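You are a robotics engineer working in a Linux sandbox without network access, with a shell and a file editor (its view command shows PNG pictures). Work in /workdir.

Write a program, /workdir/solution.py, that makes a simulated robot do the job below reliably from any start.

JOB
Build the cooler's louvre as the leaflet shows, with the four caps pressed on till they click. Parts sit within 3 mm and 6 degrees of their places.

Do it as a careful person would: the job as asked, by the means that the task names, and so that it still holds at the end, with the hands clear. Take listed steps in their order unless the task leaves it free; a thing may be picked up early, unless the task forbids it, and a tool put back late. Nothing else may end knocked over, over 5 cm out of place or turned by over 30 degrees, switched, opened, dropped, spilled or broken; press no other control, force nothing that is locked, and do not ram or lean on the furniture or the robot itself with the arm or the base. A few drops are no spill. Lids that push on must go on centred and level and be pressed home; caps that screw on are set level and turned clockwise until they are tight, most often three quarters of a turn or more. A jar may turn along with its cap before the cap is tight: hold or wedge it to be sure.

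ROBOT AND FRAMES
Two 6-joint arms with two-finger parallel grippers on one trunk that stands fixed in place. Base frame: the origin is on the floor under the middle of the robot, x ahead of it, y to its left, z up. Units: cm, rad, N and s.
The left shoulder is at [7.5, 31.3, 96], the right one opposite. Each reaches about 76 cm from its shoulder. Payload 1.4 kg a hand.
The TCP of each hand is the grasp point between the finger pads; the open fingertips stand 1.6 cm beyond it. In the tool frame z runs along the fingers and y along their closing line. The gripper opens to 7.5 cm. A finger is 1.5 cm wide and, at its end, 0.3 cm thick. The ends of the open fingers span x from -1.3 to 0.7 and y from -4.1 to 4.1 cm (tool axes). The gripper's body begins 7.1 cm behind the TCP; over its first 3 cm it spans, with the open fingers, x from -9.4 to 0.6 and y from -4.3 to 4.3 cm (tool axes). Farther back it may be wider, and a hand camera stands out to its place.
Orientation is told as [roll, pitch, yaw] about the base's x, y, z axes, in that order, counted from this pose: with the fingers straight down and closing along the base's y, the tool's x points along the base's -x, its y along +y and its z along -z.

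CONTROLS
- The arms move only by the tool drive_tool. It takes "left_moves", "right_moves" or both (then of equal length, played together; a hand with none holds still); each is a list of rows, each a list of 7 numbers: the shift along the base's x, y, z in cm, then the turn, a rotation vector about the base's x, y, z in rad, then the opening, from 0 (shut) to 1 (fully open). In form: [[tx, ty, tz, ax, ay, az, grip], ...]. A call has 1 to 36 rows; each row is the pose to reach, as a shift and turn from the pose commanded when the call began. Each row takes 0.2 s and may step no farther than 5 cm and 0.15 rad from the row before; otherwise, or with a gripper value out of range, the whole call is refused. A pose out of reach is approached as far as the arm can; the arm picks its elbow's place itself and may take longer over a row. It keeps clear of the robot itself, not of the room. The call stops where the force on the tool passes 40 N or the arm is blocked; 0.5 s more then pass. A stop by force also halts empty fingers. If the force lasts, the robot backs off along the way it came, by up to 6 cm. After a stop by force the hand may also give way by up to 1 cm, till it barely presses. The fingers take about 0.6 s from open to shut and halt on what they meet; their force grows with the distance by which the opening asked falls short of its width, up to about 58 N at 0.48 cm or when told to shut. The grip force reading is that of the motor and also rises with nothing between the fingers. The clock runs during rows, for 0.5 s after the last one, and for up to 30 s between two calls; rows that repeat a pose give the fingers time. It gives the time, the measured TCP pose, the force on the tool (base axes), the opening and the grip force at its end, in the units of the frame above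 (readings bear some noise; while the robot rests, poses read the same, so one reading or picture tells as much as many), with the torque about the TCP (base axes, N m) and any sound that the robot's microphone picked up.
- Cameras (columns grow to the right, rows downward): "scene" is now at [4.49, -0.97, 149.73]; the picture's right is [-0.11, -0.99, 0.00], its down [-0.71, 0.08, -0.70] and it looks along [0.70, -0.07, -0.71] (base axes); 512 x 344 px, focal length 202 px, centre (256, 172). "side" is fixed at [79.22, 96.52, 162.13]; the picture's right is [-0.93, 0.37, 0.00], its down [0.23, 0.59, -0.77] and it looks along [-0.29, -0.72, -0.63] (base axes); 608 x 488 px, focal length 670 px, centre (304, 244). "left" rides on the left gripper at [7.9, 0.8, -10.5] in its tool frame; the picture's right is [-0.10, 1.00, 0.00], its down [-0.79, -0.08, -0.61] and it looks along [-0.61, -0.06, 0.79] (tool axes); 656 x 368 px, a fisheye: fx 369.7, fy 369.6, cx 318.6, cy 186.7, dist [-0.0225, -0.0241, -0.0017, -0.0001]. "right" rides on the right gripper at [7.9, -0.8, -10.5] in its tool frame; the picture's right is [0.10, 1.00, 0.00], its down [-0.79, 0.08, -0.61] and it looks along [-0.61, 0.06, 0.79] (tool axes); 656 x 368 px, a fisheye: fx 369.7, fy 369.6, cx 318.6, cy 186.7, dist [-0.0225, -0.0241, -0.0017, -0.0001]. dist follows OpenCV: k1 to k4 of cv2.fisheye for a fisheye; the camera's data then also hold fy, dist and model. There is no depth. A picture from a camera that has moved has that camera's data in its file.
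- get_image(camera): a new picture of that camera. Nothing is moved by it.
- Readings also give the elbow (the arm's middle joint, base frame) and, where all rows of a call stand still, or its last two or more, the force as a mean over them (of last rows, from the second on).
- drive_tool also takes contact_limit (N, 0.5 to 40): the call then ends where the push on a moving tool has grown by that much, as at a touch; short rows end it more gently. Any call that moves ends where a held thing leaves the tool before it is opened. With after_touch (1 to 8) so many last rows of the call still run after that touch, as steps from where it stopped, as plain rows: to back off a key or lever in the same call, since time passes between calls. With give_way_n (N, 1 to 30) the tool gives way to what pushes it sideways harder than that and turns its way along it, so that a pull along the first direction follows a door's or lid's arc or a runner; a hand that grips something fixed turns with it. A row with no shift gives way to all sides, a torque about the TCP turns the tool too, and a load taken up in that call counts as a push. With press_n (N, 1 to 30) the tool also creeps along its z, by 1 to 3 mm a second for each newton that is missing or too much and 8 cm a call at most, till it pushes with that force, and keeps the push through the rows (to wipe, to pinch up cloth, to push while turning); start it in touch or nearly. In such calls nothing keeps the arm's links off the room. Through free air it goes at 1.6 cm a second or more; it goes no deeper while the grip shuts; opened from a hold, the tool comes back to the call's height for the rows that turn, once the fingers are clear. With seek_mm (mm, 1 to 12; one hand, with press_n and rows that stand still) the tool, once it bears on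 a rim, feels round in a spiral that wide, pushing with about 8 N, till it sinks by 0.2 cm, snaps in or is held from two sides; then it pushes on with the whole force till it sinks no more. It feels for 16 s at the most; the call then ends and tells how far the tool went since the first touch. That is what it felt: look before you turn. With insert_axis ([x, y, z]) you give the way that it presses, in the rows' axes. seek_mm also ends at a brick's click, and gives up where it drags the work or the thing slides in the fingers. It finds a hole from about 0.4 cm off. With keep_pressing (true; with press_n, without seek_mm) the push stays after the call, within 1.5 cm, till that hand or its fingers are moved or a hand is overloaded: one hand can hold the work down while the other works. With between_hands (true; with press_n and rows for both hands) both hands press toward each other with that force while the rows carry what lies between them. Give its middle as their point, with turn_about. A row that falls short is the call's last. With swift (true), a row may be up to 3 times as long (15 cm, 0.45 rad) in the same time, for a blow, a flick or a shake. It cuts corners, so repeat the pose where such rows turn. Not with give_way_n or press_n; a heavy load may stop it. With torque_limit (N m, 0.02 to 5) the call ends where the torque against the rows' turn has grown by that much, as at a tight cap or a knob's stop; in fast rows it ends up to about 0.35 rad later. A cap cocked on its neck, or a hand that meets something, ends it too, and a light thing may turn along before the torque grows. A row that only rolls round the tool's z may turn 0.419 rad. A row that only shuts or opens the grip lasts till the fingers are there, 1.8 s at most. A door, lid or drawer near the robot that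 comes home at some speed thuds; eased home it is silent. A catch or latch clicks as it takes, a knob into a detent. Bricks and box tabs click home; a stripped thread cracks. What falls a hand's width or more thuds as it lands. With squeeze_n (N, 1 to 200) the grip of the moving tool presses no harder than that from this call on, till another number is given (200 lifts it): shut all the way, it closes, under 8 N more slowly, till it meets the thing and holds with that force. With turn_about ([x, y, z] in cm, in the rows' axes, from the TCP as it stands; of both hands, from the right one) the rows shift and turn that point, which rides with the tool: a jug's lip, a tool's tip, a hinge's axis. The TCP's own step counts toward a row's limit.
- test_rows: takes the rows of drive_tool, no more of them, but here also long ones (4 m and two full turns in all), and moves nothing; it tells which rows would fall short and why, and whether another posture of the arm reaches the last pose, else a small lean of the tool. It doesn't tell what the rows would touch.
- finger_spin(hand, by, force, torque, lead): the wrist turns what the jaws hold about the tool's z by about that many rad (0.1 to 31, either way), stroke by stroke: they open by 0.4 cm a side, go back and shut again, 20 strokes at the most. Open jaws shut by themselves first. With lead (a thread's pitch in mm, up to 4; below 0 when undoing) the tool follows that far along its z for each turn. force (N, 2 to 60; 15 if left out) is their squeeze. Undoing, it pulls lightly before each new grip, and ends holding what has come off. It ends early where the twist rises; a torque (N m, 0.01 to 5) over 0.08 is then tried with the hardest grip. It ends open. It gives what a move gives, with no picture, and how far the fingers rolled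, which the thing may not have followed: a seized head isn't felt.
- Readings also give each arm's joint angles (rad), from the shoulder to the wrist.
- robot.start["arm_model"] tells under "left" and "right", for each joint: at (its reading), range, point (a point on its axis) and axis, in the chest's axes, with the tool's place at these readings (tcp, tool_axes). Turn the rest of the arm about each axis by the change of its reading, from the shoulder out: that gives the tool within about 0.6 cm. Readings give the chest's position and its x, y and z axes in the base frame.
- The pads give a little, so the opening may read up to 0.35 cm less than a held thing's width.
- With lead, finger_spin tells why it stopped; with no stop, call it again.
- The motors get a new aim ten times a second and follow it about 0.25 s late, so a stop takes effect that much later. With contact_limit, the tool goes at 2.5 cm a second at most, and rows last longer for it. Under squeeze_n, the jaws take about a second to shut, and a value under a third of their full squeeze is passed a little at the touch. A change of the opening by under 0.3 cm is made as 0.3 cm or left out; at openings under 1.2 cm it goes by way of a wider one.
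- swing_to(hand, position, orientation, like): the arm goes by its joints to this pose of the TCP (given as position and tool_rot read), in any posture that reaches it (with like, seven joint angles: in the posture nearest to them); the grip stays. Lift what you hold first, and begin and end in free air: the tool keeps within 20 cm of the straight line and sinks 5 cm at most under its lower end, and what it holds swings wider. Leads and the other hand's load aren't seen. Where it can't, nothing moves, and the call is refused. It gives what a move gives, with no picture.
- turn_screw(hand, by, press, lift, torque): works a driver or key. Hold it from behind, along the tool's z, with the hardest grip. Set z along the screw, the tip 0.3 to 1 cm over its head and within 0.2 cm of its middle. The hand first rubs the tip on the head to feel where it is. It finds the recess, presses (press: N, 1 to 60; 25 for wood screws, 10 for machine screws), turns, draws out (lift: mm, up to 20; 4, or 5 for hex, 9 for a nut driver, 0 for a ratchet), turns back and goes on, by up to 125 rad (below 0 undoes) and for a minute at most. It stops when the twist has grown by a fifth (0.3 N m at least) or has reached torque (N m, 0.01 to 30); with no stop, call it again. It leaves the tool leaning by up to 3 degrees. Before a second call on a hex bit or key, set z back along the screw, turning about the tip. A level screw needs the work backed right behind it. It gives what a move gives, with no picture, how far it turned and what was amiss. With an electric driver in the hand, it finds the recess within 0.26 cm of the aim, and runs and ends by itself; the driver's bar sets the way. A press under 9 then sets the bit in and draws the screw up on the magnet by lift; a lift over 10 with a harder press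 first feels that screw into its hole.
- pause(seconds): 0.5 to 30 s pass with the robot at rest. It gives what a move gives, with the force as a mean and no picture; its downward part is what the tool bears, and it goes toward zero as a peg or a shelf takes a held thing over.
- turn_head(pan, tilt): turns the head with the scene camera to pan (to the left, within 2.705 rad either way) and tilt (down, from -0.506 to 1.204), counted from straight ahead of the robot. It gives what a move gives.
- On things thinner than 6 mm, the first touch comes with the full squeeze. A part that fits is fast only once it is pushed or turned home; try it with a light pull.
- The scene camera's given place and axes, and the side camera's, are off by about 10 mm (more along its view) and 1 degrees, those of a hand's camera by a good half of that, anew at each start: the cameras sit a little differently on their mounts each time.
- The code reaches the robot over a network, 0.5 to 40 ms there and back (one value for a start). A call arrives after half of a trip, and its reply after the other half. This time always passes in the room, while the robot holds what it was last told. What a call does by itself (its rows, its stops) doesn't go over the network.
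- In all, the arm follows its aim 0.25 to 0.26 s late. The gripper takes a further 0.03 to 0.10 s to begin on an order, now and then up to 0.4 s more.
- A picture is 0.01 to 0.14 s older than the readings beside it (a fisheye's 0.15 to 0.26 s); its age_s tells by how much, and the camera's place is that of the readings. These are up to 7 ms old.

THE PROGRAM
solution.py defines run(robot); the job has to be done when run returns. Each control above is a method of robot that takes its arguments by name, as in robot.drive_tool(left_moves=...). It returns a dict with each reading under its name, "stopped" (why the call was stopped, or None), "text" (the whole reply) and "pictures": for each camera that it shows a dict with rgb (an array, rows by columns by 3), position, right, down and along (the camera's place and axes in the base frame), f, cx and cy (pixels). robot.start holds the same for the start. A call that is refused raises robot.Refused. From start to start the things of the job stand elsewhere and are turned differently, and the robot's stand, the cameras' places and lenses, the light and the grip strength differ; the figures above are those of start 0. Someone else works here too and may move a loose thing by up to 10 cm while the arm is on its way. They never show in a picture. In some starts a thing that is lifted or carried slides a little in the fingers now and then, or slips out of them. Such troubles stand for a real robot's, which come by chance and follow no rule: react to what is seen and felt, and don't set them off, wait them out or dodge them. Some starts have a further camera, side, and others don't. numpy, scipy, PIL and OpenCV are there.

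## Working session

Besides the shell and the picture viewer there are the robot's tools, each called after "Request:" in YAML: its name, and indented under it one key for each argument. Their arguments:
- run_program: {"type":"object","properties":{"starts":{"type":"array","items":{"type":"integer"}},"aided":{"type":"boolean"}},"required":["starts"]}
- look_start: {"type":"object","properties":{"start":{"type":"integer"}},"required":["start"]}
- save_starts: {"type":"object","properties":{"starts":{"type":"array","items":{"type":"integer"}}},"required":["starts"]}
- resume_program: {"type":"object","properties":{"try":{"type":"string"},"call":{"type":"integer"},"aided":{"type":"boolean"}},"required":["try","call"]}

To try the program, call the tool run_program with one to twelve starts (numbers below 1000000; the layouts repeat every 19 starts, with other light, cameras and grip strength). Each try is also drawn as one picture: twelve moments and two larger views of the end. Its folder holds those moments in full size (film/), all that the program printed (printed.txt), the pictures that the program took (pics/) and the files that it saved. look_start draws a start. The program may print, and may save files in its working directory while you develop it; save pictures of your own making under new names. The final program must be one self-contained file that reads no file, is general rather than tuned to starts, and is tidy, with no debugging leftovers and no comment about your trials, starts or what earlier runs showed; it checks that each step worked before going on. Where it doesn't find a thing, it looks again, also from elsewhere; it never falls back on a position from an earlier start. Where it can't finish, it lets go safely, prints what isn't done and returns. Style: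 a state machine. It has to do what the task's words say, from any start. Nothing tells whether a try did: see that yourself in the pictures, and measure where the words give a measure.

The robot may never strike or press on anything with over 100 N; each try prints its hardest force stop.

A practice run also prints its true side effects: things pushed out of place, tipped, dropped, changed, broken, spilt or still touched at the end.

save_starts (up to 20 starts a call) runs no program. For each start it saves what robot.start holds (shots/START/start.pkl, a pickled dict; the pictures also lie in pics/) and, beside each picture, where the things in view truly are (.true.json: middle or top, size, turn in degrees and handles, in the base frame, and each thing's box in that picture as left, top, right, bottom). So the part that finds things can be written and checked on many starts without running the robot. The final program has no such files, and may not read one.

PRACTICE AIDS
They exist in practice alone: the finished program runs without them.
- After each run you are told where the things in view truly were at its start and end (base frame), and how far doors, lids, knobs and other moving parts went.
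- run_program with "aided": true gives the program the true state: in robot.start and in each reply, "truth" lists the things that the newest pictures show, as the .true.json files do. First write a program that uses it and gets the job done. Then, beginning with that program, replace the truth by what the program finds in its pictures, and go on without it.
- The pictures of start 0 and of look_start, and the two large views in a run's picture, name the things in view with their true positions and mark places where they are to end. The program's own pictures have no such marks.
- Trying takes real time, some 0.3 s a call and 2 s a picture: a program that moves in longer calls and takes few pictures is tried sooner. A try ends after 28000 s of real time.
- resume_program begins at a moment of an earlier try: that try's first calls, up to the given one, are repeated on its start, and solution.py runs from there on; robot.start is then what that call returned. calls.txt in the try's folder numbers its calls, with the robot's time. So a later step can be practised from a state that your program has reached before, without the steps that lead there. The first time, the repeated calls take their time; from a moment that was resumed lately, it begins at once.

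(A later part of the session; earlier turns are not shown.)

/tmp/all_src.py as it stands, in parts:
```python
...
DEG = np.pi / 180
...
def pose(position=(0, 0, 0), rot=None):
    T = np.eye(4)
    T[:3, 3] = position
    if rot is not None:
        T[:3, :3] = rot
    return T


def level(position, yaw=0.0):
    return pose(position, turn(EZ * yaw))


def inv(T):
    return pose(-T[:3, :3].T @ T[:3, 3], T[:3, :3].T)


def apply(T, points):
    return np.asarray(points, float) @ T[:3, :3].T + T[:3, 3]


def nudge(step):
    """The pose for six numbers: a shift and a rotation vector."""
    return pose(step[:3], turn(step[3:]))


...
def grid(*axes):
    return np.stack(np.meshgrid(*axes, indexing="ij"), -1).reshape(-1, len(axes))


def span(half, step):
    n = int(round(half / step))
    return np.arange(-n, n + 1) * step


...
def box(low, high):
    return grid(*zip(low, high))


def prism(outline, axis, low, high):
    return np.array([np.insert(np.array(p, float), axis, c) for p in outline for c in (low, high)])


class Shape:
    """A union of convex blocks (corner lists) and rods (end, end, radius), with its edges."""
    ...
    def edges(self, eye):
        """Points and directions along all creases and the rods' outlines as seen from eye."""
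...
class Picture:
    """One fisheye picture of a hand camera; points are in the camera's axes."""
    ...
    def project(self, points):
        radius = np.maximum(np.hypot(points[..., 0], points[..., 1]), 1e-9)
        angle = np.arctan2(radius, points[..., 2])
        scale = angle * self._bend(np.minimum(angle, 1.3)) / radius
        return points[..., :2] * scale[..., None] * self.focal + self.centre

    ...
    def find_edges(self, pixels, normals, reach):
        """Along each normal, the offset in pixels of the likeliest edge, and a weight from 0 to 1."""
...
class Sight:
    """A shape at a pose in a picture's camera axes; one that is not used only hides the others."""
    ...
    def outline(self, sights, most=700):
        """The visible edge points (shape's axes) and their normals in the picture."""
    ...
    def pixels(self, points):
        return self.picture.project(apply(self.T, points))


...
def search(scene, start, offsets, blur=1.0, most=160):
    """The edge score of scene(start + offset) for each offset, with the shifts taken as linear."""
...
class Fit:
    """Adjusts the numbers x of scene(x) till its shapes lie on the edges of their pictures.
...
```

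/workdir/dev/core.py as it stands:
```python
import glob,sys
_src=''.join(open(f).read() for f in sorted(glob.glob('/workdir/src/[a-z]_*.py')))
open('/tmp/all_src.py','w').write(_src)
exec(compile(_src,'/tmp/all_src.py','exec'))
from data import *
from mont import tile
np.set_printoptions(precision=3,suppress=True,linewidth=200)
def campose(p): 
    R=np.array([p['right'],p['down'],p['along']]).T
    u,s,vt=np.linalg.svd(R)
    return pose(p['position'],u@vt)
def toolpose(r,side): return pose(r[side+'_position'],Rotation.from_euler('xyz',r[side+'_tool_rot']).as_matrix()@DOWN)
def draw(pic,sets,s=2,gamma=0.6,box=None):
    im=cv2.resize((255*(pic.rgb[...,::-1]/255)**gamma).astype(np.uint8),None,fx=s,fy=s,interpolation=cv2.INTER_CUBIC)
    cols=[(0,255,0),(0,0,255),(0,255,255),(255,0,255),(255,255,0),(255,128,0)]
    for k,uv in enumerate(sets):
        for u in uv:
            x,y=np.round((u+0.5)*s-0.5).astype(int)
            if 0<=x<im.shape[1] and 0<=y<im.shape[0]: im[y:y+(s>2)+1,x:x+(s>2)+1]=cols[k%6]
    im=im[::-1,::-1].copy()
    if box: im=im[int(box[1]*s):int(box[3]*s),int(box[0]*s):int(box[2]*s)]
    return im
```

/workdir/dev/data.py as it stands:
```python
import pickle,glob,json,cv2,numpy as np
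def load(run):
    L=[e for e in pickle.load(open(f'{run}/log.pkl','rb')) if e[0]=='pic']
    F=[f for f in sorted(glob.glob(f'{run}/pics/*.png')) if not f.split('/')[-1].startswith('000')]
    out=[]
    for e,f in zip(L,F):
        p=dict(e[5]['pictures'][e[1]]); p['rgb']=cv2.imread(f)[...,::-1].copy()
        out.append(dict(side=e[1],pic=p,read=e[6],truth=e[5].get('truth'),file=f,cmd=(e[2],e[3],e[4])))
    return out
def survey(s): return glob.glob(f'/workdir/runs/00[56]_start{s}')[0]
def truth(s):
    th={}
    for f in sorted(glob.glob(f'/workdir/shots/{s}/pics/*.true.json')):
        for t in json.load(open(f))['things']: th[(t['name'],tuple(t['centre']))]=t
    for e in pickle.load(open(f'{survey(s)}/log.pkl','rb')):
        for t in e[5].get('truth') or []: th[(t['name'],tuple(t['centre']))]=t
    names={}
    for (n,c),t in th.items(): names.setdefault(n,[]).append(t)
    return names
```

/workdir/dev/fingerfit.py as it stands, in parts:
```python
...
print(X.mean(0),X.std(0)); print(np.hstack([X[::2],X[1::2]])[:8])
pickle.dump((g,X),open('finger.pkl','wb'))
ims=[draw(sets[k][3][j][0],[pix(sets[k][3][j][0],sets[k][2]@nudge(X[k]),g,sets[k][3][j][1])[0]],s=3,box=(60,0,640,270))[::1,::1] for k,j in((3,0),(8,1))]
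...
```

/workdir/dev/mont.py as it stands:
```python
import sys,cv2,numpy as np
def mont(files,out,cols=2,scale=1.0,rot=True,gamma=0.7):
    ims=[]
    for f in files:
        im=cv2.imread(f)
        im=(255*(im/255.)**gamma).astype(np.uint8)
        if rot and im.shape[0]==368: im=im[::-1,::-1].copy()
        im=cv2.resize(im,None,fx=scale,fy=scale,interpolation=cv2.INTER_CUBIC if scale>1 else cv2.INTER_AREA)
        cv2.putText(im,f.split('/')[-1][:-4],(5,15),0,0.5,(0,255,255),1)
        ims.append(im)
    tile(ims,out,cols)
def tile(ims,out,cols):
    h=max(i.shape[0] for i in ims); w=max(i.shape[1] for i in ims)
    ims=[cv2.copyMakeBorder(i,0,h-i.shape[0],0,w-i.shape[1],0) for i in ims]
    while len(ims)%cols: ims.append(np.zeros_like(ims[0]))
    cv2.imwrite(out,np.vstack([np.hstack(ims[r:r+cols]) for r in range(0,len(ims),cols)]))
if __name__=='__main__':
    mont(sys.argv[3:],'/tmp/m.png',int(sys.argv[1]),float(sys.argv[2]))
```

View /tmp/m.png

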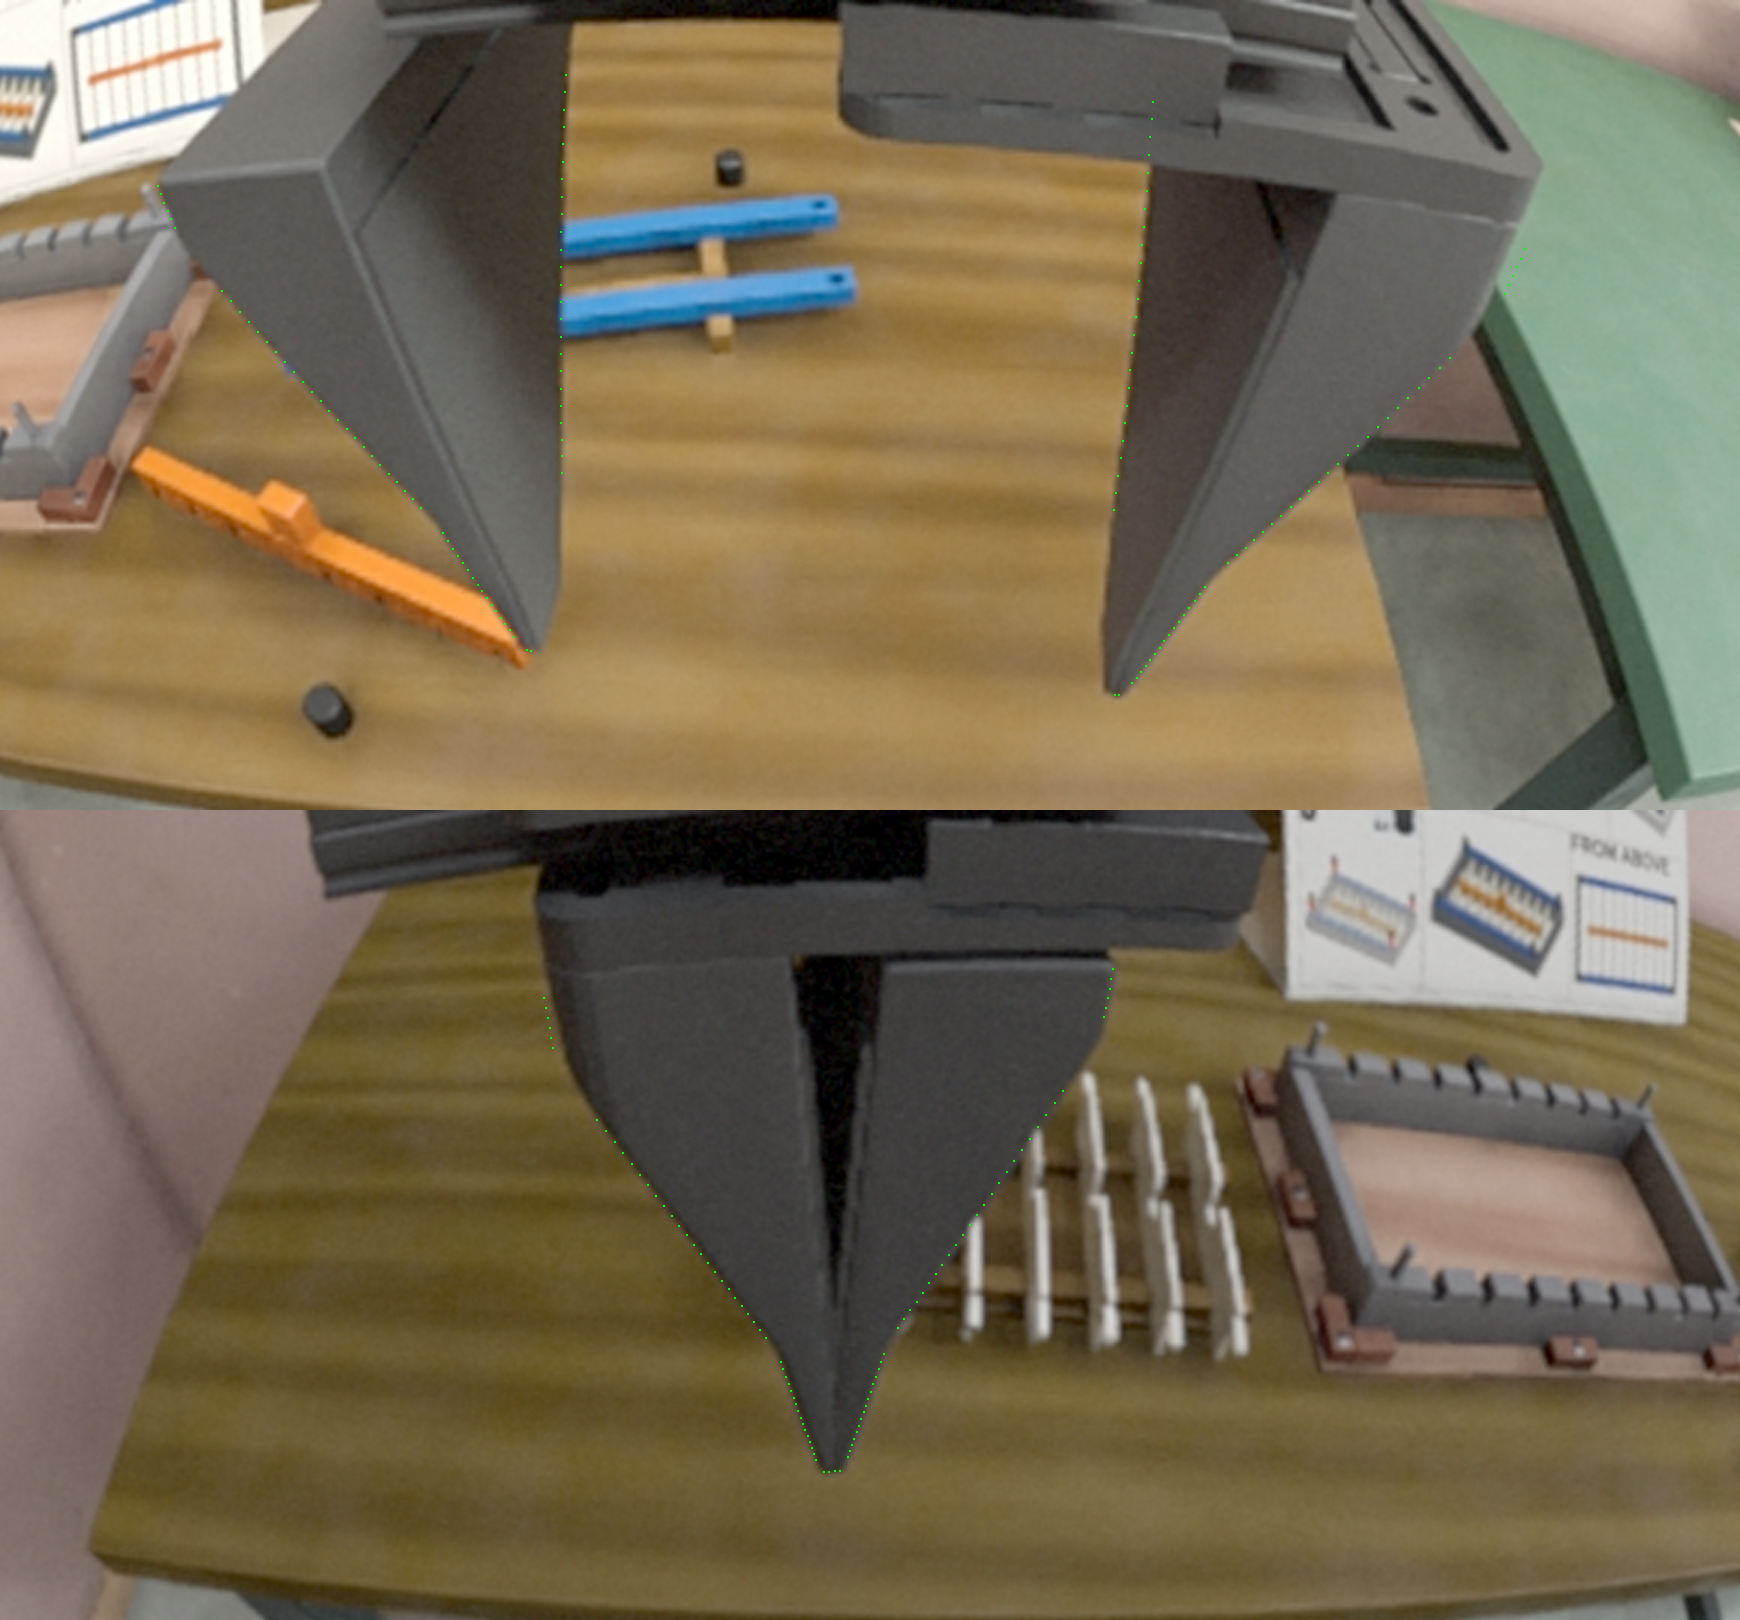

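```bash
cd /workdir/dev; cat > geo.py <<'E'
from core import *
import pickle
g,X=pickle.load(open('finger.pkl','rb'))
def mount(s,d): return inv(toolpose(d['read'],d['side']))@campose(d['pic'])@nudge(X[2*s+(d['side']=='right')])
def finger(sg):
    lo=[(0.68,0,1.6),(0.68,0.145,1.6),(-0.6,0,1.6),(-0.6,0.145,1.6),(0.68,0,-1.04),(0.68,0.62,-1.04),(-2.94,0,-1.04),(-2.94,0.62,-1.04),(-1.3,0,1.3)]
    up=[(0.68,0,-1.04),(0.68,0.62,-1.04),(-2.94,0,-1.04),(-2.94,0.62,-1.04),(0.68,2.32,-5.13),(-5.8,2.32,-5.13),(0.68,0,-6),(0.68,2.32,-6),(-6.4,0,-6),(-6.4,2.32,-6)]
    return Shape([np.array(b)*[1,sg,1] for b in (lo,up)])
FING=[finger(1),finger(-1)]
BODY=Shape([box([-9,-6.2,-10],[0.75,6.2,-5.9])])
def hand(pic,M,w):
    B=inv(M)
    return [Sight(pic,FING[0],B@pose([0,w/2,0]),False,0.1),Sight(pic,FING[1],B@pose([0,-w/2,0]),False,0.1),Sight(pic,BODY,B,False,0.1)]
def frame(p):
    L,W,H=13.4,8.2,p['H'];wi=p['wi'];nw=p['nw']/2;nd=H-p['nd'];c=p['ch'];xs=(np.arange(8)-3.5)*p['pitch']
    L=p['L'];W=p['W']
    B=[];R=[]
    for s in(1,-1):
        a,b=sorted((s*wi,s*W))
        B.append(box([-L,a,0],[L,b,nd]))
        for x0,x1 in zip(np.r_[-L,xs+nw],np.r_[xs-nw,L]):
            o=[(x0,nd),(x1,nd)]+([(x1,H)] if x1==L else [(x1,H-p['chz']),(x1-c,H)])+([(x0,H)] if x0==-L else [(x0+c,H),(x0,H-p['chz'])])
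            B.append(prism(o,1,a,b))
        a,b=sorted((s*p['ei'],s*L)); B.append(box([a,-wi,0],[b,wi,p['eh']]))
        for t in(1,-1): R.append(((t*p['px'],s*p['py'],H),(t*p['px'],s*p['py'],p['ph']),p['pr']))
    return Shape(B,R)
FP=dict(L=13.4,W=8.2,H=4.0,wi=6.8,nw=0.6,nd=0.8,ch=0.2,chz=0.2,pitch=2.8,ei=12.4,eh=3.6,px=12.2,py=7.5,ph=6.0,pr=0.22)
def locate(pic,M,w,shape,T0,sig=(1.5,1.5,1.5,.05,.05,.05),coarse=True,start=None):
    hs=hand(pic,M,w)
    sc=lambda x:[Sight(pic,shape,T0@nudge(x))]+hs
    x=np.zeros(6) if start is None else start
    if coarse:
        for o,bl in((grid(span(2,.25),span(2,.25),span(1.5,.5),[0],[0],span(.06,.03)),2.5),(grid(span(.3,.1),span(.3,.1),span(.4,.2),span(.03,.03),span(.03,.03),span(.02,.01)),1)):
            x=x+o[np.argmax(search(sc,x,o,bl))]
    return Fit(sc,sig,x,reaches=(6,4,3,3,2,2,1.5) if coarse else (2,2,1.5))
def overlay(f,**k): return draw(f.sights[0].picture,[s.pixels(s.outline(f.sights,2000)[0]) for s in f.sights if s.used],**k)
def refine(make,P,obs,keys,rounds=3):
    """Gauss-Newton on shape parameters, poses free. obs: (pic,M,w,T)"""
    for rd in range(rounds):
        sh=make(P); alt={k:make({**P,k:P[k]+0.004}) for k in keys}
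        Js=[];rs=[];ws=[];q=[]
        for n,(pic,M,w,T) in enumerate(obs):
            f=locate(pic,M,w,sh,T,coarse=False);T=f.sights[0].T;obs[n]=(pic,M,w,T);q.append(f.quality)
            s=f.sights[0];pts,nm=s.outline(f.sights,2000);u=s.pixels(pts);m,wt=pic.find_edges(u,nm,2.5)
            J=np.zeros((len(u),len(keys)+6*len(obs)));eye=inv(T)[:3,3]
            for i,k in enumerate(keys):
                ap,at=alt[k].edges(eye);d,j=cKDTree(ap).query(pts)
                v=ap[j]-pts;v-=at[j]*(v*at[j]).sum(1)[:,None]
                v[np.linalg.norm(v,axis=1)>0.02]=0
                J[:,i]=((s.pixels(pts+v)-u)*nm).sum(1)/0.004
            for i in range(6): J[:,len(keys)+6*n+i]=((pic.project(apply(T@nudge(1e-4*np.eye(6)[i]),pts))-u)*nm).sum(1)/1e-4
            Js.append(J);rs.append(m);ws.append(wt)
        J=np.vstack(Js);r=np.hstack(rs);w=np.hstack(ws);st=np.zeros(J.shape[1])
        for it in range(5):
            ww=w/(1+((r-J@st)/1.2)**2)**2
            st=np.linalg.solve(J.T@(ww[:,None]*J)+np.eye(len(st))*10,J.T@(ww*r))
        for i,k in enumerate(keys): P[k]+=st[i]
    print({k:round(float(v),3) for k,v in P.items()},np.round(q,2))
    return P
E
cat > t2.py <<'E'
from geo import *
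D=load('../runs/004_start3'); sh=frame(FP); F=level([55.1,-16.4,74.7],-97*DEG)
obs=[];ims=[]
for i in (4,5,6,7,8,9,10,11,12,13,19):
    d=D[i];pic=Picture(d['pic']);M=mount(3,d);w=d['read'][d['side']+'_width'];tool=toolpose(d['read'],d['side'])
    f=locate(pic,M,w,sh,inv(tool@M)@F)
    print(i,f.x[:3],f.x[3:]/DEG,round(f.quality,2))
    if i!=19: obs.append((pic,M,w,f.sights[0].T))
P=refine(frame,dict(FP),obs,[k for k in FP if k not in('pitch',)],5)
sh=frame(P)
tile([overlay(locate(*obs[k][:3],sh,obs[k][3],coarse=False),s=2.5,box=b) for k,b in((1,(0,80,656,368)),(2,(0,150,656,368)))],'/tmp/m.png',1)
E
time python3 t2.py
```

```text
4 [ 0.149 -0.249 -0.816] [-0.854 -1.324  1.832] 0.69
5 [ 0.013  0.015 -0.52 ] [-0.568 -1.208  1.931] 0.71
6 [ 0.043  0.261 -0.542] [-0.511 -1.665  1.408] 0.7
7 [ 0.417  0.394 -0.409] [ 0.06  -1.429  1.417] 0.75
8 [ 0.272  0.164 -0.479] [ 0.016 -1.409  1.705] 0.75
9 [-0.049 -0.188 -0.442] [-0.555 -1.031  2.127] 0.72
10 [-0.27  -0.09  -0.482] [-0.468 -1.047  2.108] 0.7
11 [-0.586  0.238 -0.35 ] [ 0.233 -0.633  1.769] 0.68
12 [ 0.355  0.062 -0.607] [-0.523 -1.442  1.568] 0.77
13 [ 0.542 -0.051 -0.78 ] [-0.2   -1.118  1.74 ] 0.72
19 [ 0.523 -0.209 -0.275] [-1.005 -1.127  0.725] 0.84
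{'L': 13.426, 'W': 8.204, 'H': 3.919, 'wi': 6.764, 'nw': 0.598, 'nd': 0.826, 'ch': 0.149, 'chz': 0.229, 'pitch': 2.8, 'ei': 12.377, 'eh': 3.468, 'px': 12.209, 'py': 7.494, 'ph': 5.879, 'pr': 0.297} [0.74 0.74 0.78 0.81 0.79 0.76 0.79 0.77 0.8  0.8 ]
real	0m8.972s
user	0m14.064s
sys	0m0.420s
```

View /tmp/m.png

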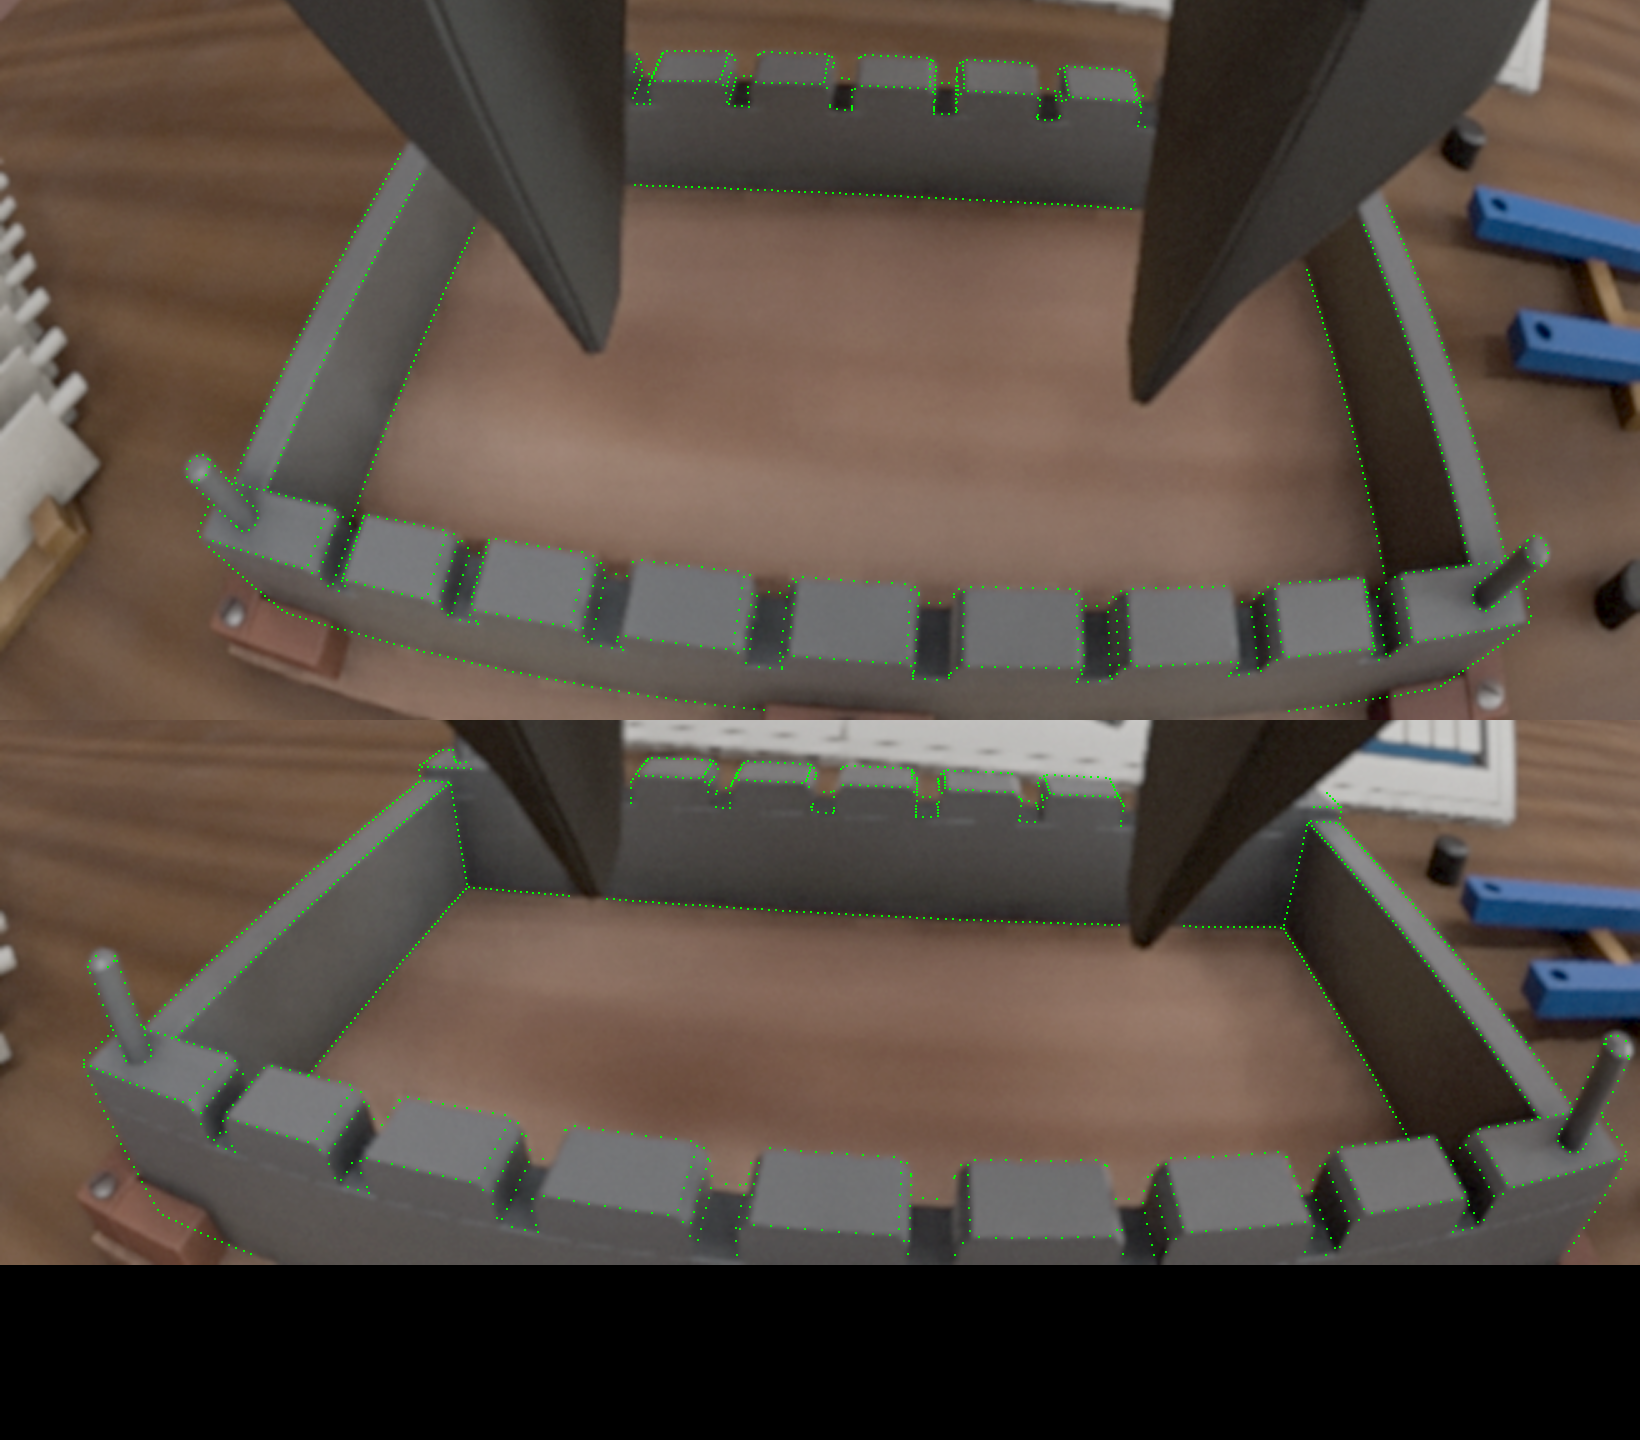

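```bash
cd /workdir/dev; cat >> geo.py <<'E'
def vane_blocks(p,x=0):
    t=p['t']/2;h=p['H'];n=p['nz'];a=p['nw']/2;c=p['ch'];b=p['b']
    B=[box([x-t,-b,0],[x+t,b,n])];R=[]
    for s in(1,-1):
        B.append(prism([(s*a,n),(s*b,n),(s*b,h),(s*(a+c),h),(s*a,h-c)],0,x-t,x+t))
        R.append(((x,s*b,p['pz']),(x,s*p['L'],p['pz']),p['pr']))
    return B,R
def vane(p): return Shape(*vane_blocks(p))
VP=dict(t=0.3,H=3.4,nz=2.0,nw=1.5,ch=0.2,b=6.6,pz=2.8,L=8.1,pr=0.25)
def vanes(p):
    B=[];R=[]
    for k in range(8):
        b,r=vane_blocks(p,(k-3.5)*2.8);B+=b;R+=r
    return Shape(B,R)
def link(p):
    L,w,h,sd,sw=p['L'],p['w'],p['h'],p['sd'],p['sw']/2;xs=(np.arange(8)-3.5)*2.8
    B=[box([-L,-w,sd],[L,w,h]),box([-p['kl'],-p['kw'],h],[p['kl'],p['kw'],p['H']])]
    for x0,x1 in zip(np.r_[-L,xs+sw],np.r_[xs-sw,L]): B.append(box([x0,-w,0],[x1,w,sd]))
    return Shape(B)
LP=dict(L=10.8,w=0.6,h=2.0,sd=0.8,sw=0.44,kl=1.0,kw=0.58,H=4.2)
def strip(p): return Shape([box([-p['L'],-p['w'],0],[p['L'],p['w'],p['h']])],rings=[((s*p['hx'],0,p['h']),EZ,p['hr']) for s in(1,-1)])
SP=dict(L=13.0,w=0.7,h=1.0,hx=12.2,hr=0.36)
E
cat > t3.py <<'E'
from geo import *
D=load('../runs/004_start3');ims=[]
for make,P,T,idx,keys,show in((vanes,VP,level([52.6,18.8,74.7],-126.5*DEG),(16,17,18,19,20),[k for k in VP if k not in('H','L')],(2,4)),(link,LP,level([40.6,-56.8,74.1],70*DEG),(0,1,2),[k for k in LP if k!='L'],(1,)),(strip,SP,level([51.1,-47.7,75.3],-104*DEG),(0,1,3),['w','h','hx','hr'],(2,))):
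    obs=[];sh=make(P)
    for i in idx:
        d=D[i];pic=Picture(d['pic']);M=mount(3,d);w=d['read'][d['side']+'_width'];tool=toolpose(d['read'],d['side'])
        f=locate(pic,M,w,sh,inv(tool@M)@T,sig=(1.5,1.5,1.5,.03,.03,.05))
        print(i,f.x[:3],f.x[3:]/DEG,round(f.quality,2))
        obs.append((pic,M,w,f.sights[0].T))
    P=refine(make,dict(P),obs,keys,8);sh=make(P)
    ims+=[overlay(locate(*obs[k][:3],sh,obs[k][3],coarse=False),s=2.2,box=(40,190,656,368)) for k in show]
tile(ims,'/tmp/m.png',1)
E
time python3 t3.py
```

```text
16 [ 0.268  0.015 -0.745] [-0.757 -1.777 -0.067] 0.81
17 [ 0.153 -0.018 -0.459] [-0.574 -1.36   0.278] 0.81
18 [ 0.331  0.191 -0.739] [-0.579 -1.418 -0.146] 0.77
19 [ 0.564 -0.255 -0.617] [-0.416 -1.517  0.526] 0.8
20 [-0.26  -0.046 -0.298] [-0.138 -1.039  0.259] 0.72
{'t': 0.328, 'H': 3.4, 'nz': 1.791, 'nw': 1.39, 'ch': 0.212, 'b': 6.644, 'pz': 2.605, 'L': 8.1, 'pr': 0.293} [0.89 0.9  0.84 0.87 0.9 ]
0 [-0.322 -0.075 -0.172] [0.243 1.777 1.431] 0.87
1 [-0.351 -0.218 -0.349] [-0.491  2.21   0.965] 0.83
2 [-0.254 -0.28  -0.498] [-0.867  2.16   1.124] 0.75
{'L': 10.8, 'w': 0.604, 'h': 1.977, 'sd': 0.83, 'sw': 0.41, 'kl': 0.948, 'kw': 0.554, 'H': 4.187} [0.85 0.82 0.8 ]
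0 [ 0.173 -0.286 -0.669] [ 1.125 -1.305  1.793] 0.9
1 [ 0.278  0.088 -1.003] [ 2.812 -1.839  1.473] 0.86
3 [ 0.147  0.094 -0.362] [ 0.643 -1.458  1.79 ] 0.9
{'L': 13.0, 'w': 0.7, 'h': 1.023, 'hx': 12.179, 'hr': 0.308} [0.92 0.89 0.92]
real	0m11.232s
user	0m16.712s
sys	0m0.458s
```

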